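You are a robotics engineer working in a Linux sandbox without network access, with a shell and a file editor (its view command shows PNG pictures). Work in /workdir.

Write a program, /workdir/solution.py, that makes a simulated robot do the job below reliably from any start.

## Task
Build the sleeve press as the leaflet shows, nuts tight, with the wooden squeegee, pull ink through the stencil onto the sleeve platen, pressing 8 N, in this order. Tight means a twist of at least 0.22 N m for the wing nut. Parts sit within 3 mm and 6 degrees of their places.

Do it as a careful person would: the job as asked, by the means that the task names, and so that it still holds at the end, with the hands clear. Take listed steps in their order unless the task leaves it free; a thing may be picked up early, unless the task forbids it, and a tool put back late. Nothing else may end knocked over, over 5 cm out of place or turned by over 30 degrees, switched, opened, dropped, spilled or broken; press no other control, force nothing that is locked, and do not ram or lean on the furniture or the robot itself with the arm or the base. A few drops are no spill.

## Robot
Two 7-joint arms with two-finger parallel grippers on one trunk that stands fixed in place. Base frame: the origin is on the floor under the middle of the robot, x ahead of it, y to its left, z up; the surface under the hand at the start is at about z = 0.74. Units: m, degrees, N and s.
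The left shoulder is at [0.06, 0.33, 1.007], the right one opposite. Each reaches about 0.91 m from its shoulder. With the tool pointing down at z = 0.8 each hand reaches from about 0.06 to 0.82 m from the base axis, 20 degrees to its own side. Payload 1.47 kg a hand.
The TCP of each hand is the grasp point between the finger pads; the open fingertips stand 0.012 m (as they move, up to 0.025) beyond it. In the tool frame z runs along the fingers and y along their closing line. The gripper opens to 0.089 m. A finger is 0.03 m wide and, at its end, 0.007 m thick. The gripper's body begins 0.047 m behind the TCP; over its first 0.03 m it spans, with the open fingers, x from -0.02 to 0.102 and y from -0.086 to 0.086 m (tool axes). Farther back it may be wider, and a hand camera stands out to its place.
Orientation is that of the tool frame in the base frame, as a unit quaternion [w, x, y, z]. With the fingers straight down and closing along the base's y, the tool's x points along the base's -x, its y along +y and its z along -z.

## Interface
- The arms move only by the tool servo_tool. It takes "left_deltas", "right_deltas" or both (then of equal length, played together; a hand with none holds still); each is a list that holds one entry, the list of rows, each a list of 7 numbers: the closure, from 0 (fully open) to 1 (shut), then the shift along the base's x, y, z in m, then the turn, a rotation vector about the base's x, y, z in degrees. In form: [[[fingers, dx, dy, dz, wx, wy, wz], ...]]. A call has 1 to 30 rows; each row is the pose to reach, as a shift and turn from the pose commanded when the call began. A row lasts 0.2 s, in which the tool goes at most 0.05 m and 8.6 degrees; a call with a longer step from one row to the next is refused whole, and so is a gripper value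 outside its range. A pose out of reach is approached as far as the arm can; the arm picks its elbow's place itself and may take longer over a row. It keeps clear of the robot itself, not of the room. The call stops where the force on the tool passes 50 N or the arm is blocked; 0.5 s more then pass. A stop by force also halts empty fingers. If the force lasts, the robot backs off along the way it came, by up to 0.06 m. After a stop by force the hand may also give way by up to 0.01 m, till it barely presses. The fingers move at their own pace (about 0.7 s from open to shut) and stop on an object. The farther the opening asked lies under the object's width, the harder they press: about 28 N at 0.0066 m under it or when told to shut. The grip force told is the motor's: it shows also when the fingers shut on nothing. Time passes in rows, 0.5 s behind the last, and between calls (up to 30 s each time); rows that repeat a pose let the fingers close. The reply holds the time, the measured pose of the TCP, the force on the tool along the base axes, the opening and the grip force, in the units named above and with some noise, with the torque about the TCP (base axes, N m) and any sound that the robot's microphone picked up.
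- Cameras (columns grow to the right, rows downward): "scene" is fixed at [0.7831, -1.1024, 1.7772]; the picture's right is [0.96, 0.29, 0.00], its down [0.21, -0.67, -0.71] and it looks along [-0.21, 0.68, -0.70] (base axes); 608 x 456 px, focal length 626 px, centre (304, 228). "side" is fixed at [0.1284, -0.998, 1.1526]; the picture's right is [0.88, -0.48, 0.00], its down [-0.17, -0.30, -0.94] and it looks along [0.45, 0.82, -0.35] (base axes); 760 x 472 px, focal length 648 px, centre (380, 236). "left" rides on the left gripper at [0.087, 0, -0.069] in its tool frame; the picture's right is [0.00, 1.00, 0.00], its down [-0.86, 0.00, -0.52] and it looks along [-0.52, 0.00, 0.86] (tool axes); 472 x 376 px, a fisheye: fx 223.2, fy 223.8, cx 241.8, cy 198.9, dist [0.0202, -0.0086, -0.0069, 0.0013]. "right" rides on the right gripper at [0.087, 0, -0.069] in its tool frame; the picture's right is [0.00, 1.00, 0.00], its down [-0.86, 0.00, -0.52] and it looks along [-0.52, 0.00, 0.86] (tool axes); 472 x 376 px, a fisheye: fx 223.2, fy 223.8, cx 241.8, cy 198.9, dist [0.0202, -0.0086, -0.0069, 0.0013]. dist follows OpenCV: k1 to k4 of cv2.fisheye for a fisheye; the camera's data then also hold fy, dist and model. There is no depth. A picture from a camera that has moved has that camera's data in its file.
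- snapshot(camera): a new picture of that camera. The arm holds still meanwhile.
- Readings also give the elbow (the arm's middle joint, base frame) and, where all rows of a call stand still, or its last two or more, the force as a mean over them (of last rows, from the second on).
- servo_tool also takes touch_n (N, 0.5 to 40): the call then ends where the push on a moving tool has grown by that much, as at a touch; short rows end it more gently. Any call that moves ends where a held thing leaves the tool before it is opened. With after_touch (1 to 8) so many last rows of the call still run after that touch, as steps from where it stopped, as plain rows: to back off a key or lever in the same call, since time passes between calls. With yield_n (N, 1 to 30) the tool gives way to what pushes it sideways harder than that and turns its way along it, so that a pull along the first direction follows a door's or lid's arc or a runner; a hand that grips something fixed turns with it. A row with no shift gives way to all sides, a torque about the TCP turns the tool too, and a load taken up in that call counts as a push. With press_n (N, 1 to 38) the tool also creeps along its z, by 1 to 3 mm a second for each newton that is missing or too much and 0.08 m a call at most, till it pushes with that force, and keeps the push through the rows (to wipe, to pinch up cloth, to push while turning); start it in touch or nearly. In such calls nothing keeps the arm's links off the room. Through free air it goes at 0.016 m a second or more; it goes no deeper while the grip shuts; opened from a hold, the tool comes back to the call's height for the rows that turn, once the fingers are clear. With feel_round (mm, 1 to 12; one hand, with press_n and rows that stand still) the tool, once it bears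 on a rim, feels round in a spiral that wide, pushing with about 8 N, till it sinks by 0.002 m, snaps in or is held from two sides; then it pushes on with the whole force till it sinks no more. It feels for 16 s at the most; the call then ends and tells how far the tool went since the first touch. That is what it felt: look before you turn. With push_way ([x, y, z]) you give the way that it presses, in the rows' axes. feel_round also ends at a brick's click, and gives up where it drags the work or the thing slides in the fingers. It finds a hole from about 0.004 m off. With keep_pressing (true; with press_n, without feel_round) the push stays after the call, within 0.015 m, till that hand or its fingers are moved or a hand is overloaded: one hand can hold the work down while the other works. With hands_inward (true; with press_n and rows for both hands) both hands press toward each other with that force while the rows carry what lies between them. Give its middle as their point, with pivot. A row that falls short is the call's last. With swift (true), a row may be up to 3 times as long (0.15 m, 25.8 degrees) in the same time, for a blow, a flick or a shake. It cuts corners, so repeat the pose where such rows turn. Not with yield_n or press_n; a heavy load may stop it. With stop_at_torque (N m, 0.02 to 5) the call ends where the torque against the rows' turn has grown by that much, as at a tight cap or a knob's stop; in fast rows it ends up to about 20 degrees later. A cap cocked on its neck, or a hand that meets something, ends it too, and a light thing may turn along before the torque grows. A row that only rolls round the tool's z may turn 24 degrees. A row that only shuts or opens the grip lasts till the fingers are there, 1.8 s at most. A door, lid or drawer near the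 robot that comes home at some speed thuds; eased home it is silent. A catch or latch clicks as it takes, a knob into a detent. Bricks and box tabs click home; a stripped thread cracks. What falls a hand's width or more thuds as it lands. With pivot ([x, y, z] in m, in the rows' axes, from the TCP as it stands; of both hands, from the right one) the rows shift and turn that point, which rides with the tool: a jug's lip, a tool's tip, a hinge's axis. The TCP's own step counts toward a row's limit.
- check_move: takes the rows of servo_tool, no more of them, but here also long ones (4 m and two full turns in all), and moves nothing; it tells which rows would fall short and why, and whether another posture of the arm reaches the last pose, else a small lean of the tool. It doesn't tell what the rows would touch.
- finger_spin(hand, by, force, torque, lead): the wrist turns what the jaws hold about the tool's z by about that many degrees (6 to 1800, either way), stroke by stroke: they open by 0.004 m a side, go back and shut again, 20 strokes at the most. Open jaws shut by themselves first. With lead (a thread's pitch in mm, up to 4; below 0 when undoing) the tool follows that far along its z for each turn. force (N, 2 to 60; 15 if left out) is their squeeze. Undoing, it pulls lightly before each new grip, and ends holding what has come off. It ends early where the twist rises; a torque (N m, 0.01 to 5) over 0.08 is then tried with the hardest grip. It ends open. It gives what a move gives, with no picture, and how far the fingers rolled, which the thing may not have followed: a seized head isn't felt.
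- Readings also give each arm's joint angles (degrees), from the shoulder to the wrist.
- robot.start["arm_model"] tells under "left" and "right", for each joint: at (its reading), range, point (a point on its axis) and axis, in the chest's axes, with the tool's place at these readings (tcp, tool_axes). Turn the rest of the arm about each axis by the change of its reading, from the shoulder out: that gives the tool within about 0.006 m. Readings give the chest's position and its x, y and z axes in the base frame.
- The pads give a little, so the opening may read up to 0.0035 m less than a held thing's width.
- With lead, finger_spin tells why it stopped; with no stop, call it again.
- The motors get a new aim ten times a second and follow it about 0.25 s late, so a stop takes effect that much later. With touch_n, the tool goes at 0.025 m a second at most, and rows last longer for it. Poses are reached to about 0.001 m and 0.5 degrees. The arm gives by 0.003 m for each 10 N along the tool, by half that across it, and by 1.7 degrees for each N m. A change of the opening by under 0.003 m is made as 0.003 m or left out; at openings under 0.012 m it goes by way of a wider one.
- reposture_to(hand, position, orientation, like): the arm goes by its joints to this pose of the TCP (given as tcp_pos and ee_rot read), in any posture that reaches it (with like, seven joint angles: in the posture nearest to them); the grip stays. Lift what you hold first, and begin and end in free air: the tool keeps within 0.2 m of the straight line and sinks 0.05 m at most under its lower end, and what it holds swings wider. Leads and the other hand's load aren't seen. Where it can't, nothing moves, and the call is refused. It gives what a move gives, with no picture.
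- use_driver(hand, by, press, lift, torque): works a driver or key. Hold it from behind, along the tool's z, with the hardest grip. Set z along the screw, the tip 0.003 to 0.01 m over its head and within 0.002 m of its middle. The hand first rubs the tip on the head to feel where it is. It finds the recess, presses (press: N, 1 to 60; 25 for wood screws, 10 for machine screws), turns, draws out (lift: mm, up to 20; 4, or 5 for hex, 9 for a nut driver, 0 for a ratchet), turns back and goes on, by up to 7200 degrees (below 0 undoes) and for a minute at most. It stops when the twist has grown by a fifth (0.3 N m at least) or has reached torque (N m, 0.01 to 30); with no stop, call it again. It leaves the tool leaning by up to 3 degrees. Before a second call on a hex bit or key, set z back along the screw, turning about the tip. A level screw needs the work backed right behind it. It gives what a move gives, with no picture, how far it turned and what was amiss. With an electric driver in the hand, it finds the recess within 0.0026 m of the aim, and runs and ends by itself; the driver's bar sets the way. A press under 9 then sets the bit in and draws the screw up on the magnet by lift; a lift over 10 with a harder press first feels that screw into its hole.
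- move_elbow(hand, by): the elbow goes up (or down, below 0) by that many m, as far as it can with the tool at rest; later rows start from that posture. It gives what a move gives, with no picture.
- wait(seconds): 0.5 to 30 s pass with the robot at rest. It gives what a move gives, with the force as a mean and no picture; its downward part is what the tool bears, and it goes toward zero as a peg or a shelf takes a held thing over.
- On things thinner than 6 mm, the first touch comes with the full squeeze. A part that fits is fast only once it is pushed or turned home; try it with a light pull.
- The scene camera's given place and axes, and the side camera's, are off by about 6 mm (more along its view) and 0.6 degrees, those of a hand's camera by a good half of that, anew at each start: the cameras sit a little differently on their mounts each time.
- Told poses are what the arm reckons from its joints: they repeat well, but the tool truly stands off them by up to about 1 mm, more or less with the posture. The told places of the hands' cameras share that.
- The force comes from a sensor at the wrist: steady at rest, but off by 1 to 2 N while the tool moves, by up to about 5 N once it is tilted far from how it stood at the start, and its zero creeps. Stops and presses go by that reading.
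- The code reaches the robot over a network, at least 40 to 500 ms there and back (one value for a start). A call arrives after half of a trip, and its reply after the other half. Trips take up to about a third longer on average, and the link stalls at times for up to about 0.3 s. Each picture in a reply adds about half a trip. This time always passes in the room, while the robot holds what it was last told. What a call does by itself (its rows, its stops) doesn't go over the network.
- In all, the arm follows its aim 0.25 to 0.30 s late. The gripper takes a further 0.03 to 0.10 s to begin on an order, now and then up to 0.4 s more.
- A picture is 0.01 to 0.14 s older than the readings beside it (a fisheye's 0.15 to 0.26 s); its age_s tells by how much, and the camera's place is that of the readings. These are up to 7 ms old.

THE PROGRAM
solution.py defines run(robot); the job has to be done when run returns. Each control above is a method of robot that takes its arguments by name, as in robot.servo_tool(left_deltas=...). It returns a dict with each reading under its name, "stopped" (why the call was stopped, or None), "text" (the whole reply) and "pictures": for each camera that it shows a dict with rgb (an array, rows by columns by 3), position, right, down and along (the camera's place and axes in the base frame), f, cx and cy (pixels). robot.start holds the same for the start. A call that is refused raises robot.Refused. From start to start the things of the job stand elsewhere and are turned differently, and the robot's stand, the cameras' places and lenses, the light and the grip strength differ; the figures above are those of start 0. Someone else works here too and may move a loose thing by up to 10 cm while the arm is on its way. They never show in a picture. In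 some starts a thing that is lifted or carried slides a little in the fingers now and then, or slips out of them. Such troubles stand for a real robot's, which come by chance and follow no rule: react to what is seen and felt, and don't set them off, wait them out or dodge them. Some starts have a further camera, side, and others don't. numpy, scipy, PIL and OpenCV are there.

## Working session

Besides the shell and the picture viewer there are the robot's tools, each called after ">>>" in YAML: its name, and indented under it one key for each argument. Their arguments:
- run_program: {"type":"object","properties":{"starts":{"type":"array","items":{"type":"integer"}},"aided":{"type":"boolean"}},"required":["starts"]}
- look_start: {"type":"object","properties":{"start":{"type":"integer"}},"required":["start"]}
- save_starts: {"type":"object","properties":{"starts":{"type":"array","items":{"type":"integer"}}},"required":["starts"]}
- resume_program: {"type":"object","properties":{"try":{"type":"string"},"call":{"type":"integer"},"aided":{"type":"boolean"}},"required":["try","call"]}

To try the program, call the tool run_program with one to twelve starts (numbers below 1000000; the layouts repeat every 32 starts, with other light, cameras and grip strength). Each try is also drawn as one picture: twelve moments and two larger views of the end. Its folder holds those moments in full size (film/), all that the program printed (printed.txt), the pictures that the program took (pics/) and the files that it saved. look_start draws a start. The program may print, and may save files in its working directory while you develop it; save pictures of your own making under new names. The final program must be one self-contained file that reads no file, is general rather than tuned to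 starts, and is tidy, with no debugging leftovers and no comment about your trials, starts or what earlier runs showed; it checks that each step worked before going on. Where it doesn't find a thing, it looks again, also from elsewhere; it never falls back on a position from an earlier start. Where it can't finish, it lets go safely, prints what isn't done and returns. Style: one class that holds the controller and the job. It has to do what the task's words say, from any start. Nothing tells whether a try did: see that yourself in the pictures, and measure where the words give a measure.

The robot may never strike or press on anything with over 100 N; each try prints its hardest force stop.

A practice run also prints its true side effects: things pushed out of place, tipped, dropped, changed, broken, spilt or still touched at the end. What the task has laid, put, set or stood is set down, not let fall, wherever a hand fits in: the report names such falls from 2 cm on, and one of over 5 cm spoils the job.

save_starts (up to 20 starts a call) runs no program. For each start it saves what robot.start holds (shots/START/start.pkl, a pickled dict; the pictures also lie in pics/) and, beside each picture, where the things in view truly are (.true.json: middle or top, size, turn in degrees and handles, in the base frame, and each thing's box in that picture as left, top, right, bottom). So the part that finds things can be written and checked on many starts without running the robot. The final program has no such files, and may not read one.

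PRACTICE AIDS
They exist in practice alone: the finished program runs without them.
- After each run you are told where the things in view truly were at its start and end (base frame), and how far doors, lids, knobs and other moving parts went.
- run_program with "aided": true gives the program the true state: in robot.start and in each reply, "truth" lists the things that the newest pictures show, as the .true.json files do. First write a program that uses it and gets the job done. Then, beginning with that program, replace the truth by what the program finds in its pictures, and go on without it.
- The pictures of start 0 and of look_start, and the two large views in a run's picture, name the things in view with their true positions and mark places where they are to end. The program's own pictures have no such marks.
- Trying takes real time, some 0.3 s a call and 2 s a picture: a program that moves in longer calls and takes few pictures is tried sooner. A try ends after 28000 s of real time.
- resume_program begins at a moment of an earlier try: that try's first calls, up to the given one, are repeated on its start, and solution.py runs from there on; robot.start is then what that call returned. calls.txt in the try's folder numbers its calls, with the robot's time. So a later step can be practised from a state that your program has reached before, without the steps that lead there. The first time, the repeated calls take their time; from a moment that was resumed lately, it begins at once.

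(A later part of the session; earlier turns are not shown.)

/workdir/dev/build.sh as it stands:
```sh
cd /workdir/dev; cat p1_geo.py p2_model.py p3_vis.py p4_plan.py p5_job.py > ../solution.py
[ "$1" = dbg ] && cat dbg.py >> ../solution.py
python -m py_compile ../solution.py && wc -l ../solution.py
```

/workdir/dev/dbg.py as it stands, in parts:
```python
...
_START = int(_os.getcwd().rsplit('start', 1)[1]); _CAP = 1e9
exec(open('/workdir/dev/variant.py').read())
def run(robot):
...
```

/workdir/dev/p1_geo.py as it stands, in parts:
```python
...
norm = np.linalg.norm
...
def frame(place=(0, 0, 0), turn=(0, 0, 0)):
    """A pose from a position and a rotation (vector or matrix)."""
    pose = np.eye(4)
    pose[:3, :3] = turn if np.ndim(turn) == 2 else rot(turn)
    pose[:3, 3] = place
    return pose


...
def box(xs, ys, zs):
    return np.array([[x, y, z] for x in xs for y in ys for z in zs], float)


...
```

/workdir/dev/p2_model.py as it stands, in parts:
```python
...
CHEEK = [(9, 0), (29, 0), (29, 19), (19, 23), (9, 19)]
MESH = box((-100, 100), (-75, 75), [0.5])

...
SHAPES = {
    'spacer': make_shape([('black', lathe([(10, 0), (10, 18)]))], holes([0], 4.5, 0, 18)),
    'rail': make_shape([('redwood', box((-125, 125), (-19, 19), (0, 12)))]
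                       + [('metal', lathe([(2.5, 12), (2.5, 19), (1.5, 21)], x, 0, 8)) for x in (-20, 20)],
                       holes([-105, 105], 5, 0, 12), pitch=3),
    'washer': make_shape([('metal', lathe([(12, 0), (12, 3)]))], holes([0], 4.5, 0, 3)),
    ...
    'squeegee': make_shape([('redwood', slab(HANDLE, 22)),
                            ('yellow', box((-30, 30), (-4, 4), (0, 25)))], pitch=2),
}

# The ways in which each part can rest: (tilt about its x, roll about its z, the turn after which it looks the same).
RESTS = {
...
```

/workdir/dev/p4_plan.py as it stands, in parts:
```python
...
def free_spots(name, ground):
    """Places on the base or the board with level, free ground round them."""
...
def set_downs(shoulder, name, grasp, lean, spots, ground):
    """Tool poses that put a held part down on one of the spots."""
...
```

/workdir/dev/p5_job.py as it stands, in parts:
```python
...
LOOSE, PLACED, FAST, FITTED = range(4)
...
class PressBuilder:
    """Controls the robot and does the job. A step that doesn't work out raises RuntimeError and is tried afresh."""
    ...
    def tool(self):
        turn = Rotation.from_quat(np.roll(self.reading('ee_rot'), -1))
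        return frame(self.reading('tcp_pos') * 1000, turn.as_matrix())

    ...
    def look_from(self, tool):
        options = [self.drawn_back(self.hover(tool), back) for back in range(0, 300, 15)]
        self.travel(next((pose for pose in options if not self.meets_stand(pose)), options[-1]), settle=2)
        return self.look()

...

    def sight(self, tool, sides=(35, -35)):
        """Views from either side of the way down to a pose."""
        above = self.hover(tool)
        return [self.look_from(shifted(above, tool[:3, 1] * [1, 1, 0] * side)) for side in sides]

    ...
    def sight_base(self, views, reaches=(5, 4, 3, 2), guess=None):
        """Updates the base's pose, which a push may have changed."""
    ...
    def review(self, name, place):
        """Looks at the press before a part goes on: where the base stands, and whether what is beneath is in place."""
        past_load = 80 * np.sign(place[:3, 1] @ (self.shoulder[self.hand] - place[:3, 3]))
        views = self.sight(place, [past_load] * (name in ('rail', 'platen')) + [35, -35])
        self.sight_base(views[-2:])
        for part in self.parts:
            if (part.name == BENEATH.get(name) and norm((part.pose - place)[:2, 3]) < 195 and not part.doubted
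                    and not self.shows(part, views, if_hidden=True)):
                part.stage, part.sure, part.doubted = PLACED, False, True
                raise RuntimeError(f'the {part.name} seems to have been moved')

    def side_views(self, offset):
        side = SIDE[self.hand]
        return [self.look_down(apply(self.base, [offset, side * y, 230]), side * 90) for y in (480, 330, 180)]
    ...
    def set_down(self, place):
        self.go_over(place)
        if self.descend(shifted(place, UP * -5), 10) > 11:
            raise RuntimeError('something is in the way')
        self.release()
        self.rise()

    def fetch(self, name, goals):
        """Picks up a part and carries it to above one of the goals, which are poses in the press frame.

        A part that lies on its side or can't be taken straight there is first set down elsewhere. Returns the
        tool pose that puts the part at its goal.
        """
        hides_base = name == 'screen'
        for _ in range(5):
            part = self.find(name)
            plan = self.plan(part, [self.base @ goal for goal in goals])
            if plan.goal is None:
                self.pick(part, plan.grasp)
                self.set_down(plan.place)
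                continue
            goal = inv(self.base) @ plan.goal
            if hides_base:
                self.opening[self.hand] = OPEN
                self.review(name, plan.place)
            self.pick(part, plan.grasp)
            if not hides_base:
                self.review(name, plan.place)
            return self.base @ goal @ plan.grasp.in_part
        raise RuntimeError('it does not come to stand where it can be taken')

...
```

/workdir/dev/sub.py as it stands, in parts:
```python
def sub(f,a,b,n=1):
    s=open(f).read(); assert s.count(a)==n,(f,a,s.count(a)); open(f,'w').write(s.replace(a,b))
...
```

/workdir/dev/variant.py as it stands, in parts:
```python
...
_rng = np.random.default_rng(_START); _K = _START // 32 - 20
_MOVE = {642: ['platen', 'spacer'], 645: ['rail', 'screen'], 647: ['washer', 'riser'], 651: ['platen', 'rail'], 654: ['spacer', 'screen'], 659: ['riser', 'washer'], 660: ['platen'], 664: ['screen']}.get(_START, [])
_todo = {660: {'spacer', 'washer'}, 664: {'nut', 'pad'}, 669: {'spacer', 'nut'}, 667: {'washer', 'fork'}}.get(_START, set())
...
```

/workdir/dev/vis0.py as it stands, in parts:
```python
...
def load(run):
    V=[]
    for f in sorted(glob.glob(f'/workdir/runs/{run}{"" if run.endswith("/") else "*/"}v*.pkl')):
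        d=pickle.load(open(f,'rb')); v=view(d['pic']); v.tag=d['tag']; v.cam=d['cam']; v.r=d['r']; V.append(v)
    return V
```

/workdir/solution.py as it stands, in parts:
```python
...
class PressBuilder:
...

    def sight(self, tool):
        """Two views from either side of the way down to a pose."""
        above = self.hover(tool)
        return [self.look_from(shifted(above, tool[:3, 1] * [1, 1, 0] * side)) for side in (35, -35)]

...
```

```bash
cd /workdir && ls -d */ | head; ls tries 2>/dev/null | tail -15; cat dev/lg.py; cat dev/tr.sh; cat dev/t77.py
```

```text
__pycache__/
dev/
pics/
runs/
shots/
start0/
view/
from mk import *
import json
def rundir(x): return '/workdir/runs/'+x if os.path.isdir('/workdir/runs/'+x) else sorted(glob.glob(f'/workdir/runs/{x}*'))[-1]
def load(x):
    r=rundir(x); L=[]
    with open(r+'/log.pkl','rb') as f:
        while True:
            try: L.append(pickle.load(f))
            except Exception: break
    st={}
    for l in L:
        if 'r' in l and l['m']!='check_move': st={**st,**l['r']}; l['r']=st
    return r,L
def picture(r,k):
    f=[f for f in sorted(glob.glob(r+'/pics/*.png'),key=lambda f:int(os.path.basename(f).split('_')[0])) if not os.path.basename(f).startswith('000')][k-1]
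    p=json.load(open(f[:-3]+'json')); p['rgb']=cv2.imread(f)[...,::-1].copy(); return p
def after(L,n): return [l for l in L if l['m']=='after' and l['n']<=n][-1]
def viewat(r,L,n):
    l=[l for l in L if l['n']==n and l['m']=='snapshot'][0]; h=l['k']['camera']; a=[x for x in L if x['m']=='after' and x['k']=='get_bearings']
    return mkview(dict(pic=picture(r,l['pic']),tag=n,r=l['r'],cam=h),a[0]['mount'][h] if a else np.eye(4))
def snaps(L,a,b): return [l['n'] for l in L if l['m']=='snapshot' and a<=l['n']<=b]
def show(L,a,b):
    for l in L:
        if a<=l['n']<=b and l['m']=='servo_tool':
            h=[k for k in l['k'] if k.endswith('deltas')][0][:-7]; r=l['r']; T=toolpose(r,h); B=after(L,max(l['n'],60))['base']; rows=np.array(l['k'][h+'_deltas'][0])
            print(l['n'],'%.1f'%r['time'],h[0],len(rows),'d',(rows[-1,1:4]*1e3).round(1),'at',apply(inv(B),T[:3,3]).round(1),'tw%.0f'%twist_of(T[:3,:3]),'F',r[h+'_contact_force'],'M',r[h+'_moment'],'w%.1f'%(r[h+'_width']*1e3),'q7 %.0f'%r[h+'_joint angles'][6],(r['stopped'] or '')[:45],[s for s in('thud','snap','click','crack') if s in r['text']])
def joints(L,a,b):
    for l in L:
        if a<=l['n']<=b and l['m']=='servo_tool':
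            h=[k for k in l['k'] if k.endswith('deltas')][0][:-7]; r=l['r']; T=toolpose(r,h); rows=np.array(l['k'][h+'_deltas'][0])
            print(l['n'],h[0],len(rows),'d',(rows[-1,1:4]*1e3).round().astype(int),'%.0f'%rows[-1,6],'at',T[:3,3].round().astype(int),'tw%.0f l%.0f'%(twist_of(T[:3,:3]),180-tilt_of(T)),'q',np.round(r[h+'_joint angles']).astype(int).tolist(),'e',np.round(np.array(r[h+'_elbow'])*1e3).astype(int).tolist(),(r['stopped'] or '')[30:70],'OUT' if 'out of reach' in r['text'] else '')
# tr.sh run from to : compact trace
awk -v a=$2 -v b=$3 '$1>=a && $1<=b' /workdir/runs/$1/trace.txt | grep -v "= find\|= sight_base\| find \|= inspect\| plan [a-z]*<" | sed 's/-> None //; s/cpu[0-9.]*//; s/\[ */[/g; s/  */ /g' | cut -c1-${4:-140}
# can fetch's two views tell a seated part from an absent one?
from lg import *
import sys
BEN={'rail':['spacer'],'washer':['rail'],'nut':['washer','rail'],'platen':['riser'],'pad':['platen'],'screen':['platen'],'squeegee':['screen']}
out=[]
for d in sorted(glob.glob('/workdir/runs/039_*')+glob.glob('/workdir/runs/04[01]_*'))[int(sys.argv[1])::2]:
    if d[-3:] in('616','603'): continue
    r,L=load(d.split('/')[-1]); A=[l for l in L if l['m']=='after']
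    for i,a in enumerate(A):
        if a['k']!='sight_base': continue
        nxt=[x for x in A[i+1:i+8] if x['k'] in('grip','confirm','survey','come_over')][:1]
        name=a['load'][0] if a['load'] else 'screen' if nxt and nxt[0]['k']=='grip' and sum(p['stage']==3 for p in a['parts'])==12 and not any(p['name']=='screen' and p['stage'] for p in a['parts']) else None
        if not name: continue
        V=[viewat(r,L,n) for n in snaps(L,0,a['n'])[-2:]]; B=a['base']
        if a['load']:
            pts=apply(inv(a['load'][1]),SHAPES[name].edge)
            for v in V: paint(v.usable,project(v,apply(v.tool,pts)),0,4)
        mid=(V[0].tool[:3,3]+V[1].tool[:3,3])/2
        fitted=[p for p in a['parts'] if p['stage']==3]
        def test(nm,pose,me,kind):
            oth=[(BASE,B)]+[(SHAPES[p['name']],p['pose']) for p in fitted if p is not me]; sh=SHAPES[nm]
            P,s=refine(sh,pose,V,(2,2,3,3,3,3),others=oth)
            cnt=sum(match_edges(sh,pose,v,2,oth).outline.sum() for v in V); tot=sum(visible_edges(sh,apply(inv(pose),v.pose[:3,3]))[1].sum() for v in V)
            T=[np.array(t['centre'])*1e3 for v in V for t in v.truth if t['name'].endswith(nm)]
            out.append((kind,name,nm,d[-3:],a['n'],s,bool(coincide(sh,P,pose)),int(cnt),int(tot),norm((pose[:3,3]-mid)[:2]),min([norm(t-apply(pose,sh.centre)) for t in T] or [-1])))
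        for p in fitted:
            if p['name'] in BEN.get(name,[]): test(p['name'],p['pose'],p,'pos')
        if name in('spacer','rail','washer','riser','platen','screen'):
            for pl in LEAFLET[name][0]:
                pose=B@frame(pl,UP*LEAFLET[name][1][0])
                if all(norm(p['pose'][:3,3]-pose[:3,3])>20 for p in fitted if p['name']==name): test(name,pose,None,'neg')
pickle.dump(out,open(f'/tmp/ben{sys.argv[1]}.pkl','wb'))
```

```bash
cd /workdir/dev && ls ../runs | tail -12; for s in 642 654; do echo == $s; grep -n "MOVED\|SETBACK\|refine shows" ../runs/042_start$s/trace.txt | cut -c1-170 | head -24; done; python - <<'E'
import pickle,numpy as np
o=sum((pickle.load(open(f'/tmp/ben{i}.pkl','rb')) for i in (0,1)),[])
x=[e for e in o if e[0]=='pos' and e[1]=='rail']
print([(e[3],e[7],round(e[9])) for e in x][:60])
E
```

```text
041_start635
041_start637
042_start642
042_start645
042_start647
042_start651
042_start654
042_start659
042_start660
042_start664
042_start667
042_start669
== 642
224: 193.3 #93   refine shows moved [ 0.6 -0.3  1.6] turn [ 0.3  0.7 -0.7] sup 0.85 vs rail spacer [-0.5 -0.9  1.7] t0
232: 219.3 #106  MOVED spacer <41.3 -110.1 28.1|0>
260: 274.2 #140   refine shows moved [-0.1 -0.1  0.4] turn [ 0.5  0.5 -0.2] sup 0.75 vs rail spacer [-1.  -1.3  0.4] t0
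272: 292.3 #150  SETBACK rail stopped in row 5 (right hand): the held thing left the tool; the commanded pose is now the measured one
297: 335.7 #180  refine shows moved [ 0.3 -0.3  0.6] turn [-0.2 -0.2  0.2] sup 0.68 vs rail spacer [-0.9 -1.2  0.6] t0
307: 363.7 #196   refine shows moved [-0.  -0.2 -5.5] turn [3.3 0.8 0.2] sup 0.49 vs register rail [-0.3 -0.1  2. ] t5
324: 377.1 #203  SETBACK rail it does not sit in its place
338: 401.3 #219  refine shows moved [-0.2  1.  -1.6] turn [-0.6 -0.6  0. ] sup 0.19 vs rail spacer [64.5  6.5 -1.5] t0
339: 401.3 #219  SETBACK rail the spacer seems to have been moved
562: 507.2 #268  SETBACK rail something is in the way
587: 552.3 #296  SETBACK rail something is in the way
612: 597.0 #324  SETBACK rail something is in the way
637: 639.7 #352  SETBACK rail something is in the way
861: 748.8 #398  SETBACK rail something is in the way
886: 795.2 #426  SETBACK rail something is in the way
== 654
198: 199.5 #89   refine shows moved [0.3 0.3 1.2] turn [-0.4  1.  -0.4] sup 0.72 vs rail spacer [-0.  -0.1  1. ] t0
206: 228.7 #102  MOVED spacer <22.1 -79.0 30.2|7>
234: 297.1 #137   refine shows moved [-0.4  0.7  0.6] turn [0.3 0.7 0.1] sup 0.52 vs rail spacer [-0.3  0.4  0.4] t0
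248: 332.3 #155  refine shows moved [-0.2  0.7  0.7] turn [0.4 0.2 0. ] sup 0.56 vs rail spacer [0.5 0.4 0.5] t0
270: 414.3 #198   refine shows moved [-0.6 -0.3 -4.5] turn [ 2.6  1.2 -0. ] sup 0.71 vs register rail [0.6 0.5 2.8] t5
285: 430.0 #205  SETBACK rail it does not sit in its place
299: 456.5 #221  refine shows moved [-0.9 -0.4 -0.5] turn [ 0.4 -0.4  0. ] sup 0.09 vs rail spacer [ 79.6 -26.4  -0.7] t0
300: 456.5 #221  SETBACK rail the spacer seems to have been moved
413: 676.5 #338  SETBACK rail it does not come to stand where it can be taken
663: 937.8 #461  SETBACK rail it does not come to stand where it can be taken
752:1122.8 #566  SETBACK rail it does not come to stand where it can be taken
839:1308.1 #666  SETBACK rail stopped in row 5 (left hand): the held thing left the tool; the commanded pose is now the measured one
883:1384.6 #711  SETBACK rail stopped in row 6 (left hand): the held thing left the tool; the commanded pose is now the measured one
1130:1632.6 #831  SETBACK rail stopped in row 3 (left hand): the held thing left the tool; the commanded pose is now the measured one
1227:1845.8 #944  SETBACK rail it does not come to stand where it can be taken
[('513', 0, 100), ('513', 25, 110), ('521', 16, 108), ('521', 0, 102), ('524', 19, 105), ('524', 0, 105), ('538', 0, 100), ('538', 23, 110), ('538', 0, 81), ('538', 21, 129), ('542', 22, 105), ('542', 0, 105), ('545', 0, 100), ('545', 21, 110), ('578', 24, 105), ('578', 0, 105), ('581', 29, 107), ('581', 0, 103), ('587', 0, 133), ('587', 16, 77), ('593', 0, 99), ('593', 29, 111), ('595', 25, 137), ('595', 0, 73), ('608', 0, 84), ('608', 34, 126), ('613', 15, 106), ('613', 0, 104), ('619', 0, 133), ('619', 23, 77), ('627', 0, 73), ('627', 24, 137), ('635', 0, 104), ('635', 30, 106), ('520', 28, 110), ('520',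 0, 101), ('523', 0, 133), ('523', 19, 77), ('535', 0, 77), ('535', 39, 134), ('541', 21, 105), ('541', 0, 105), ('543', 27, 105), ('543', 0, 105), ('553', 21, 107), ('553', 0, 103), ('553', 17, 107), ('553', 0, 103), ('579', 29, 106), ('579', 0, 104), ('585', 14, 107), ('585', 0, 103), ('588', 21, 105), ('588', 0, 105), ('594', 0, 104), ('594', 25, 106), ('597', 0, 78), ('597', 36, 132), ('605', 26, 105), ('605', 0, 105)]
```

```bash
cd /workdir/dev && for f in p1_geo p2_model p3_vis p4_plan p5_job; do cp $f.py bak_${f}_042.txt; done && cat sub.py && python - <<'E'
from sub import *
sub('p2_model.py', "MESH = box((-100, 100), (-75, 75), [0.5])", "MESH = box((-100, 100), (-75, 75), (-1, -0.5))")
sub('p2_model.py', """                            ('yellow', box((-30, 30), (-4, 4), (0, 25)))], pitch=2),
}
""", """                            ('yellow', box((-30, 30), (-4, 4), (0, 25)))], pitch=2),
}
SHAPES['screen'].faces.append(ConvexHull(MESH).equations)  # The mesh hides what lies under it.
""")
sub('p5_job.py', """        past_load = 80 * np.sign(place[:3, 1] @ (self.shoulder[self.hand] - place[:3, 3]))
        views = self.sight(place, [past_load] * (name in ('rail', 'platen')) + [35, -35])
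        self.sight_base(views[-2:])
""", """        past_load = place @ frame((45, 80 * np.sign(place[:3, 1] @ (self.shoulder[self.hand] - place[:3, 3])), 0))
        views = ([self.look_from(past_load)] if name in ('rail', 'platen') else []) + self.sight(place)
        self.sight_base(views[-2:])
""")
sub('p5_job.py', """    def sight(self, tool, sides=(35, -35)):""", """    def sight(self, tool):""")
sub('p5_job.py', """tool[:3, 1] * [1, 1, 0] * side)) for side in sides]""", """tool[:3, 1] * [1, 1, 0] * side)) for side in (35, -35)]""")
sub('p5_job.py', """                part.stage, part.sure, part.doubted = PLACED, False, True
                raise RuntimeError(f'the {part.name} seems to have been moved')
""", """                part.stage, part.sure, part.doubted = PLACED, False, True
                if self.load and norm((self.load.origin - place)[:2, 3]) < 60:
                    self.set_aside()
                raise RuntimeError(f'the {part.name} seems to have been moved')
""")
sub('p5_job.py', """    def fetch(self, name, goals):""", """    def set_aside(self):
        \"\"\"Puts the load down on the nearest free spot, if there is one.\"\"\"
        name, grasp, ground = self.load.part.name, self.load.grasp, self.ground()
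        spots = sorted(free_spots(name, ground), key=lambda spot: norm(spot - self.tool()[:3, 3]))
        for place in islice(set_downs(self.shoulder[self.hand], name, grasp, grasp.lean, spots, ground), 1):
            self.set_down(place)

    def fetch(self, name, goals):""")
E
grep -n "sight(" p5_job.py
```

```text
def sub(f,a,b,n=1):
    s=open(f).read(); assert s.count(a)==n,(f,a,s.count(a)); open(f,'w').write(s.replace(a,b))
def cut(f,a,b,new):
    s=open(f).read(); i=s.index(a); j=s.index(b,i); open(f,'w').write(s[:i]+new+s[j:])
241:    def sight(self, tool):
275:        views = ([self.look_from(past_load)] if name in ('rail', 'platen') else []) + self.sight(place)
506:        views, others = self.sight(grasp.tool), [(BASE, self.base), *self.things(part)]
699:            self.sight_base(self.sight(pose(*way)))
760:        views = self.sight(self.tool())
```

```bash
cd /workdir/dev && python - <<'E'
from sub import *
sub('p5_job.py', "if self.load and norm((self.load.origin - place)[:2, 3]) < 60:", "if self.load and norm((self.load.part.pose - part.pose)[:2, 3]) < SHAPES[name].radius:")
s=open('variant_move.txt').read()
a=s.index('_MOVE = {'); b=s.index('_fit0 =')
s=s[:a]+"""_MOVE = {642: ['spacer'], 645: ['rail', 'screen'], 654: ['spacer', 'screen'], 674: ['spacer', 'screen'], 677: ['spacer', 'platen'], 691: ['washer', 'screen'], 680: ['spacer', 'riser'], 695: ['spacer']}.get(_START, [])
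_todo = set()
"""+s[b:]
# in two starts the first review is made blind, so that the rail goes on before the spacer is missed
s+="""
_shows0 = PressBuilder.shows; _S.blind = 2 if _START in (642, 654, 695) else 0
def _shows(self, part, views, if_hidden=False):
    if if_hidden and _S.blind and not any(p.name == 'rail' and p.stage > LOOSE for p in self.parts) and not getattr(_S, 'railed', False):
        return True
    return _shows0(self, part, views, if_hidden)
PressBuilder.shows = _shows
_confirm0 = PressBuilder.confirm
def _confirm(self, part):
    if part.name == 'rail': _S.railed = True
    _confirm0(self, part)
PressBuilder.confirm = _confirm
"""
open('variant.py','w').write(s); open('variant_move2.txt','w').write(s)
E
bash build.sh dbg
```

```text
2016 ../solution.py
```

>>> run_program:
  starts: [642,645,654,674,677,691,680,695]
  aided: true

```text
start 642: the program ran to its end; ended at 1989 s after 1092 calls; force stops 0; side effects: none; picture: runs/043_start642/film.png
truly, at the start (base frame, m): rail spacer middle [0.412, -0.309, 0.761], turned 129.0 degrees; rail washer middle [0.481, -0.305, 0.762], turned -90.0 degrees; rail spacer middle [0.348, -0.376, 0.761], turned -163.0 degrees; rail washer middle [0.481, -0.361, 0.762], turned -90.0 degrees; register rail middle [0.546, -0.245, 0.762], turned -90.0 degrees; platen riser middle [0.421, -0.237, 0.761], turned -90.0 degrees; sleeve platen middle [0.429, -0.162, 0.758], turned 82.0 degrees; sleeve screen middle [0.465, 0.415, 0.769], turned -90.0 degrees; wing nut middle [0.407, -0.366, 0.76], turned -42.0 degrees; screen pad middle [0.232, 0.448, 0.755], turned 174.0 degrees; wing nut middle [0.26, -0.16, 0.76], turned -127.0 degrees; screen pad middle [0.3, 0.576, 0.755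], turned -99.0 degrees; register fork middle [0.298, 0.371, 0.76], turned -170.0 degrees; wooden squeegee middle [0.331, 0.253, 0.789], turned 46.0 degrees; press base middle [0.421, 0.06, 0.783], turned -90.0 degrees; press board middle [0.421, 0.06, 0.755], turned -90.0 degrees
truly, at the end (base frame, m): rail spacer middle [0.524, -0.044, 0.779], turned 88.0 degrees; rail washer middle [0.525, -0.043, 0.801], turned -89.0 degrees; rail spacer middle [0.524, 0.166, 0.779], turned -170.0 degrees; rail washer middle [0.524, 0.166, 0.802], turned -98.0 degrees; register rail middle [0.524, 0.062, 0.798], turned 90.0 degrees; platen riser middle [0.414, 0.06, 0.779], turned -90.0 degrees; sleeve platen middle [0.414, 0.06, 0.793], turned 90.0 degrees; sleeve screen middle [0.424, 0.061, 0.809], turned -90.0 degrees; wing nut middle [0.523, 0.166, 0.813], turned -117.0 degrees; screen pad middle [0.31, 0.005, 0.792], turned 59.0 degrees; wing nut middle [0.524, -0.044, 0.813], turned 152.0 degrees; screen pad middle [0.309, 0.115, 0.792], turned -127.0 degrees; register fork middle [0.524, 0.062, 0.812], turned 91.0 degrees; wooden squeegee middle [0.332, 0.252, 0.789], turned 46.0 degrees; red t-shirt middle [0.46, -0.637, 0.766], its own corners (two of the hem, then the upper outer ends) [[0.452, -0.655, 0.741], [0.511, -0.621, 0.741], [0.547, -0.599, 0.745], [0.387, -0.703, 0.741]], the middle of its top edge [0.575, -0.637, 0.741], 24% lying open
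wing nut tightened with 0.66 N m
wing nut tightened with 0.44 N m
stroke pulled with 8.8 N; 94% of the print shows
rail:... nut:.
t=1989 calls=1092 pics=219 cpu=160 mem=273

start 645: the program ran to its end; ended at 2208 s after 1095 calls; force stops 0; side effects: none; picture: runs/043_start645/film.png
truly, at the start (base frame, m): rail spacer middle [0.59, -0.42, 0.761], turned 123.0 degrees; rail washer middle [0.631, -0.405, 0.762], turned -90.0 degrees; rail spacer middle [0.409, -0.33, 0.761], turned -76.0 degrees; rail washer middle [0.631, -0.461, 0.762], turned -90.0 degrees; register rail middle [0.696, -0.345, 0.762], turned -90.0 degrees; platen riser middle [0.571, -0.337, 0.761], turned -90.0 degrees; sleeve platen middle [0.571, -0.248, 0.758], turned -90.0 degrees; sleeve screen middle [0.615, 0.315, 0.769], turned -90.0 degrees; wing nut middle [0.41, -0.39, 0.76], turned 139.0 degrees; screen pad middle [0.427, 0.132, 0.767], turned -19.0 degrees; wing nut middle [0.492, -0.487, 0.76], turned 150.0 degrees; screen pad middle [0.405, 0.357, 0.767], turned -64.0 degrees; register fork middle [0.403, 0.236, 0.758], turned -165.0 degrees; wooden squeegee middle [0.536, 0.145, 0.789], turned 148.0 degrees; press base middle [0.571, -0.04, 0.783], turned -90.0 degrees; press board middle [0.571, -0.04, 0.755], turned -90.0 degrees
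truly, at the end (base frame, m): rail spacer middle [0.675, 0.064, 0.779], turned 157.0 degrees; rail washer middle [0.674, -0.146, 0.801], turned -102.0 degrees; rail spacer middle [0.674, -0.146, 0.779], turned -81.0 degrees; rail washer middle [0.676, 0.063, 0.802], turned -91.0 degrees; register rail middle [0.675, -0.041, 0.798], turned -90.0 degrees; platen riser middle [0.566, -0.041, 0.779], turned -90.0 degrees; sleeve platen middle [0.565, -0.041, 0.793], turned -90.0 degrees; sleeve screen middle [0.574, -0.042, 0.809], turned -90.0 degrees; wing nut middle [0.675, -0.146, 0.813], turned 154.0 degrees; screen pad middle [0.461, -0.095, 0.792], turned 90.0 degrees; wing nut middle [0.675, 0.064, 0.813], turned -120.0 degrees; screen pad middle [0.461, 0.015, 0.792], turned 91.0 degrees; register fork middle [0.675, -0.041, 0.812], turned 90.0 degrees; wooden squeegee middle [0.535, 0.143, 0.789], turned 149.0 degrees
wing nut tightened with 0.49 N m
wing nut tightened with 0.48 N m
stroke pulled with 7.3 N; 100% of the print shows
washer:.. fork:. pull:.
t=2207 calls=1095 pics=217 cpu=135 mem=274

start 654: the program ran to its end; ended at 3576 s after 1693 calls; force stops 0; side effects: none; picture: runs/043_start654/film.png
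truly, at the start (base frame, m): rail spacer middle [0.587, -0.268, 0.761], turned 126.0 degrees; rail washer middle [0.631, -0.255, 0.762], turned -90.0 degrees; rail spacer middle [0.455, -0.205, 0.761], turned -179.0 degrees; rail washer middle [0.631, -0.311, 0.762], turned -90.0 degrees; register rail middle [0.696, -0.195, 0.762], turned -90.0 degrees; platen riser middle [0.512, -0.208, 0.761], turned -10.0 degrees; sleeve platen middle [0.571, -0.098, 0.758], turned -90.0 degrees; sleeve screen middle [0.615, 0.465, 0.769], turned -90.0 degrees; wing nut middle [0.441, -0.319, 0.76], turned 28.0 degrees; screen pad middle [0.463, 0.476, 0.767], turned 116.0 degrees; wing nut middle [0.397, -0.189, 0.75], turned 3.0 degrees; screen pad middle [0.515, 0.307, 0.767], turned 145.0 degrees; register fork middle [0.462, 0.411, 0.76], turned -127.0 degrees; wooden squeegee middle [0.611, 0.32, 0.789], turned -90.0 degrees; press base middle [0.571, 0.11, 0.783], turned -90.0 degrees; press board middle [0.571, 0.11, 0.755], turned -90.0 degrees
truly, at the end (base frame, m): rail spacer middle [0.673, 0.218, 0.779], turned 121.0 degrees; rail washer middle [0.675, 0.007, 0.801], turned -90.0 degrees; rail spacer middle [0.675, 0.008, 0.779], turned -172.0 degrees; rail washer middle [0.673, 0.217, 0.801], turned -60.0 degrees; register rail middle [0.674, 0.112, 0.798], turned -89.0 degrees; platen riser middle [0.566, 0.111, 0.779], turned -89.0 degrees; sleeve platen middle [0.565, 0.112, 0.795], turned -89.0 degrees; sleeve screen middle [0.588, 0.178, 0.821], turned -103.0 degrees; wing nut middle [0.675, 0.008, 0.813], turned 164.0 degrees; screen pad middle [0.459, 0.165, 0.792], turned 100.0 degrees; wing nut middle [0.673, 0.218, 0.813], turned 64.0 degrees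; screen pad middle [0.461, 0.055, 0.792], turned 97.0 degrees; register fork middle [0.674, 0.112, 0.811], turned 91.0 degrees; wooden squeegee middle [0.612, 0.32, 0.789], turned -90.0 degrees; red t-shirt middle [0.61, -0.587, 0.766], its own corners (two of the hem, then the upper outer ends) [[0.602, -0.605, 0.741], [0.661, -0.571, 0.741], [0.697, -0.549, 0.745], [0.537, -0.653, 0.741]], the middle of its top edge [0.725, -0.587, 0.741], 24% lying open
wing nut tightened with 0.68 N m
wing nut tightened with 0.42 N m
rail:... pull:......... FAILED over:......... FAILED
t=3576 calls=1693 pics=501 cpu=496 mem=274

start 674: the program ran to its end; ended at 1939 s after 1075 calls; force stops 0; side effects: none; picture: runs/043_start674/film.png
truly, at the start (base frame, m): rail spacer middle [0.412, -0.309, 0.761], turned 129.0 degrees; rail washer middle [0.481, -0.305, 0.762], turned -90.0 degrees; rail spacer middle [0.348, -0.376, 0.761], turned -163.0 degrees; rail washer middle [0.481, -0.361, 0.762], turned -90.0 degrees; register rail middle [0.546, -0.245, 0.762], turned -90.0 degrees; platen riser middle [0.421, -0.237, 0.761], turned -90.0 degrees; sleeve platen middle [0.429, -0.162, 0.758], turned 82.0 degrees; sleeve screen middle [0.465, 0.415, 0.769], turned -90.0 degrees; wing nut middle [0.407, -0.366, 0.76], turned -42.0 degrees; screen pad middle [0.232, 0.448, 0.755], turned 174.0 degrees; wing nut middle [0.26, -0.159, 0.76], turned -127.0 degrees; screen pad middle [0.3, 0.576, 0.755], turned -99.0 degrees; register fork middle [0.297, 0.372, 0.76], turned -170.0 degrees; wooden squeegee middle [0.331, 0.253, 0.789], turned 46.0 degrees; press base middle [0.421, 0.06, 0.783], turned -90.0 degrees; press board middle [0.421, 0.06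, 0.755], turned -90.0 degrees
truly, at the end (base frame, m): rail spacer middle [0.525, -0.044, 0.779], turned 141.0 degrees; rail washer middle [0.526, -0.043, 0.802], turned -89.0 degrees; rail spacer middle [0.525, 0.166, 0.779], turned -166.0 degrees; rail washer middle [0.526, 0.165, 0.801], turned -89.0 degrees; register rail middle [0.525, 0.062, 0.798], turned -90.0 degrees; platen riser middle [0.417, 0.061, 0.779], turned -90.0 degrees; sleeve platen middle [0.416, 0.061, 0.793], turned -89.0 degrees; sleeve screen middle [0.426, 0.061, 0.809], turned -90.0 degrees; wing nut middle [0.525, 0.166, 0.813], turned -14.0 degrees; screen pad middle [0.311, 0.005, 0.792], turned 57.0 degrees; wing nut middle [0.526, -0.044, 0.813], turned 179.0 degrees; screen pad middle [0.311, 0.115, 0.792], turned -134.0 degrees; register fork middle [0.525, 0.062, 0.812], turned 90.0 degrees; wooden squeegee middle [0.332, 0.252, 0.789], turned 46.0 degrees; red t-shirt middle [0.46, -0.637, 0.766], its own corners (two of the hem, then the upper outer ends) [[0.453, -0.655, 0.741], [0.511, -0.621, 0.741], [0.547, -0.599, 0.745], [0.387, -0.703, 0.741]], the middle of its top edge [0.575, -0.636, 0.741], 24% lying open
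wing nut tightened with 0.48 N m
wing nut tightened with 0.41 N m
stroke pulled with 8.0 N; 100% of the print shows
rail:.. platen:. pull:.
t=1939 calls=1075 pics=220 cpu=120 mem=276

start 677: the program ran to its end; ended at 3625 s after 2063 calls; force stops 0; side effects: none; picture: runs/043_start677/film.png
truly, at the start (base frame, m): rail spacer middle [0.59, -0.42, 0.761], turned 124.0 degrees; rail washer middle [0.631, -0.405, 0.762], turned -90.0 degrees; rail spacer middle [0.409, -0.33, 0.761], turned -76.0 degrees; rail washer middle [0.631, -0.461, 0.762], turned -90.0 degrees; register rail middle [0.696, -0.345, 0.762], turned -90.0 degrees; platen riser middle [0.571, -0.337, 0.761], turned -90.0 degrees; sleeve platen middle [0.571, -0.248, 0.758], turned -90.0 degrees; sleeve screen middle [0.615, 0.315, 0.769], turned -90.0 degrees; wing nut middle [0.41, -0.389, 0.76], turned 139.0 degrees; screen pad middle [0.427, 0.133, 0.767], turned -19.0 degrees; wing nut middle [0.492, -0.487, 0.76], turned 150.0 degrees; screen pad middle [0.405, 0.357, 0.767], turned -64.0 degrees; register fork middle [0.403, 0.237, 0.758], turned -165.0 degrees; wooden squeegee middle [0.536, 0.145, 0.789], turned 148.0 degrees; press base middle [0.571, -0.04, 0.783], turned -90.0 degrees; press board middle [0.571, -0.04, 0.755], turned -90.0 degrees
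truly, at the end (base frame, m): rail spacer middle [0.675, 0.059, 0.779], turned 120.0 degrees; rail washer middle [0.669, -0.151, 0.785], turned -101.0 degrees; rail spacer middle [0.622, -0.097, 0.779], turned -95.0 degrees; rail washer middle [0.67, -0.151, 0.788], turned -97.0 degrees; register rail middle [0.671, -0.046, 0.791], turned 89.0 degrees; platen riser middle [0.572, -0.337, 0.761], turned -90.0 degrees; sleeve platen middle [0.572, -0.248, 0.758], turned -90.0 degrees; sleeve screen middle [0.615, 0.315, 0.769], turned -90.0 degrees; wing nut middle [0.411, -0.389, 0.76], turned 139.0 degrees; screen pad middle [0.427, 0.132, 0.767], turned -19.0 degrees; wing nut middle [0.493, -0.487, 0.76], turned 150.0 degrees; screen pad middle [0.406, 0.358, 0.767], turned -32.0 degrees; register fork middle [0.401, 0.236, 0.758], turned -168.0 degrees; wooden squeegee middle [0.536, 0.145, 0.789], turned 148.0 degrees; press base middle [0.568, -0.043, 0.783], turned -91.0 degrees; press board middle [0.571, -0.04, 0.755], turned -90.0 degrees
stopped 'cap'
t=3625 calls=2064 pics=811 cpu=805 mem=274

start 691: the program ran to its end; ended at 2140 s after 1242 calls; force stops 0; side effects: none; picture: runs/043_start691/film.png
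truly, at the start (base frame, m): rail spacer middle [0.538, -0.307, 0.761], turned -86.0 degrees; rail washer middle [0.681, -0.355, 0.762], turned -90.0 degrees; rail spacer middle [0.485, -0.356, 0.761], turned 146.0 degrees; rail washer middle [0.681, -0.411, 0.762], turned -90.0 degrees; register rail middle [0.845, -0.292, 0.759], turned 160.0 degrees; platen riser middle [0.621, -0.287, 0.761], turned -90.0 degrees; sleeve platen middle [0.5, -0.198, 0.758], turned 90.0 degrees; sleeve screen middle [0.665, 0.365, 0.769], turned -90.0 degrees; wing nut middle [0.451, -0.429, 0.75], turned 57.0 degrees; screen pad middle [0.509, 0.373, 0.767], turned -68.0 degrees; wing nut middle [0.579, -0.452, 0.749], turned -31.0 degrees; screen pad middle [0.455, 0.407, 0.767], turned 176.0 degrees; register fork middle [0.58, 0.217, 0.76], turned -73.0 degrees; wooden squeegee middle [0.661, 0.22, 0.789], turned -90.0 degrees; press base middle [0.621, 0.01, 0.783], turned -90.0 degrees; press board middle [0.621, 0.01, 0.755], turned -90.0 degrees
truly, at the end (base frame, m): rail spacer middle [0.725, -0.095, 0.779], turned -96.0 degrees; rail washer middle [0.725, -0.094, 0.802], turned -171.0 degrees; rail spacer middle [0.726, 0.116, 0.779], turned 178.0 degrees; rail washer middle [0.727, 0.116, 0.801], turned -32.0 degrees; register rail middle [0.726, 0.011, 0.798], turned -90.0 degrees; platen riser middle [0.617, 0.012, 0.779], turned -91.0 degrees; sleeve platen middle [0.617, 0.011, 0.793], turned 89.0 degrees; sleeve screen middle [0.624, 0.011, 0.809], turned -91.0 degrees; wing nut middle [0.724, -0.095, 0.813], turned -120.0 degrees; screen pad middle [0.511, -0.043, 0.792], turned 108.0 degrees; wing nut middle [0.726, 0.115, 0.813], turned 106.0 degrees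; screen pad middle [0.512, 0.067, 0.792], turned 101.0 degrees; register fork middle [0.726, 0.011, 0.812], turned 89.0 degrees; wooden squeegee middle [0.663, 0.219, 0.789], turned -90.0 degrees
wing nut tightened with 0.50 N m
wing nut tightened with 0.47 N m
stroke pulled with 8.1 N; 100% of the print shows
rail:.. nut:. pull:..
t=2140 calls=1242 pics=247 cpu=149 mem=274

start 680: the program ran to its end; ended at 1193 s after 637 calls; force stops 0; side effects: none; picture: runs/043_start680/film.png
truly, at the start (base frame, m): rail spacer middle [0.499, -0.426, 0.761], turned -132.0 degrees; rail washer middle [0.631, -0.355, 0.762], turned -90.0 degrees; rail spacer middle [0.518, -0.334, 0.761], turned -163.0 degrees; rail washer middle [0.631, -0.411, 0.762], turned -90.0 degrees; register rail middle [0.758, -0.269, 0.761], turned 3.0 degrees; platen riser middle [0.423, -0.359, 0.761], turned 173.0 degrees; sleeve platen middle [0.498, -0.203, 0.758], turned 88.0 degrees; sleeve screen middle [0.615, 0.365, 0.769], turned -90.0 degrees; wing nut middle [0.57, -0.313, 0.76], turned -50.0 degrees; screen pad middle [0.408, 0.288, 0.767], turned -170.0 degrees; wing nut middle [0.616, -0.169, 0.76], turned 154.0 degrees; screen pad middle [0.477, 0.395, 0.767], turned -116.0 degrees; register fork middle [0.432, 0.208, 0.76], turned -90.0 degrees; wooden squeegee middle [0.611, 0.22, 0.789], turned -90.0 degrees; press base middle [0.571, 0.01, 0.783], turned -90.0 degrees; red t-shirt middle [0.61, -0.687, 0.766], its own corners (two of the hem, then the upper outer ends) [[0.603, -0.705, 0.741], [0.661, -0.671, 0.741], [0.697, -0.649, 0.745], [0.537, -0.753, 0.741]], the middle of its top edge [0.725, -0.686, 0.741], 24% lying open
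truly, at the end (base frame, m): rail spacer middle [0.674, 0.103, 0.779], turned -101.0 degrees; rail washer middle [0.632, -0.355, 0.762], turned -90.0 degrees; rail spacer middle [0.629, -0.072, 0.779], turned -163.0 degrees; rail washer middle [0.632, -0.411, 0.762], turned -90.0 degrees; register rail middle [0.669, -0.001, 0.791], turned 88.0 degrees; platen riser middle [0.424, -0.359, 0.761], turned 173.0 degrees; sleeve platen middle [0.499, -0.203, 0.758], turned 88.0 degrees; sleeve screen middle [0.615, 0.365, 0.769], turned -90.0 degrees; wing nut middle [0.572, -0.315, 0.76], turned -50.0 degrees; screen pad middle [0.408, 0.285, 0.767], turned -90.0 degrees; wing nut middle [0.619, -0.17, 0.76], turned 154.0 degrees; screen pad middle [0.479, 0.394, 0.767], turned -49.0 degrees; register fork middle [0.432, 0.208, 0.76], turned -90.0 degrees; wooden squeegee middle [0.611, 0.22, 0.789], turned -90.0 degrees
rail:......... FAILED
t=1193 calls=637 pics=143 cpu=144 mem=275

start 695: the program ran to its end; ended at 2209 s after 1038 calls; force stops 0; side effects: none; picture: runs/043_start695/film.png
truly, at the start (base frame, m): rail spacer middle [0.382, -0.129, 0.749], turned 87.0 degrees; rail washer middle [0.631, -0.305, 0.762], turned -90.0 degrees; rail spacer middle [0.435, -0.305, 0.761], turned 166.0 degrees; rail washer middle [0.631, -0.361, 0.762], turned -90.0 degrees; register rail middle [0.786, -0.256, 0.759], turned -2.0 degrees; platen riser middle [0.571, -0.237, 0.761], turned -90.0 degrees; sleeve platen middle [0.571, -0.148, 0.758], turned -90.0 degrees; sleeve screen middle [0.615, 0.415, 0.769], turned -90.0 degrees; wing nut middle [0.528, -0.384, 0.76], turned 0.0 degrees; screen pad middle [0.464, 0.417, 0.767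], turned -63.0 degrees; wing nut middle [0.451, -0.397, 0.749], turned -139.0 degrees; screen pad middle [0.409, 0.344, 0.767], turned 97.0 degrees; register fork middle [0.568, 0.276, 0.76], turned -111.0 degrees; wooden squeegee middle [0.44, 0.507, 0.789], turned -20.0 degrees; press base middle [0.571, 0.06, 0.783], turned -90.0 degrees; press board middle [0.571, 0.06, 0.755], turned -90.0 degrees
truly, at the end (base frame, m): rail spacer middle [0.676, 0.164, 0.779], turned -79.0 degrees; rail washer middle [0.631, -0.305, 0.762], turned -90.0 degrees; rail spacer middle [0.611, 0.0, 0.779], turned -110.0 degrees; rail washer middle [0.631, -0.361, 0.762], turned -90.0 degrees; register rail middle [0.676, 0.059, 0.802], turned 90.0 degrees; platen riser middle [0.571, -0.237, 0.761], turned -90.0 degrees; sleeve platen middle [0.571, -0.148, 0.758], turned -90.0 degrees; sleeve screen middle [0.615, 0.415, 0.769], turned -90.0 degrees; wing nut middle [0.531, -0.384, 0.76], turned 0.0 degrees; screen pad middle [0.467, 0.416, 0.767], turned -13.0 degrees; wing nut middle [0.451, -0.398, 0.749], turned -140.0 degrees; screen pad middle [0.41, 0.347, 0.767], turned 82.0 degrees; register fork middle [0.568, 0.276, 0.76], turned -111.0 degrees; wooden squeegee middle [0.44, 0.507, 0.789], turned -20.0 degrees
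rail:......... FAILED
t=2209 calls=1038 pics=253 cpu=182 mem=274
```

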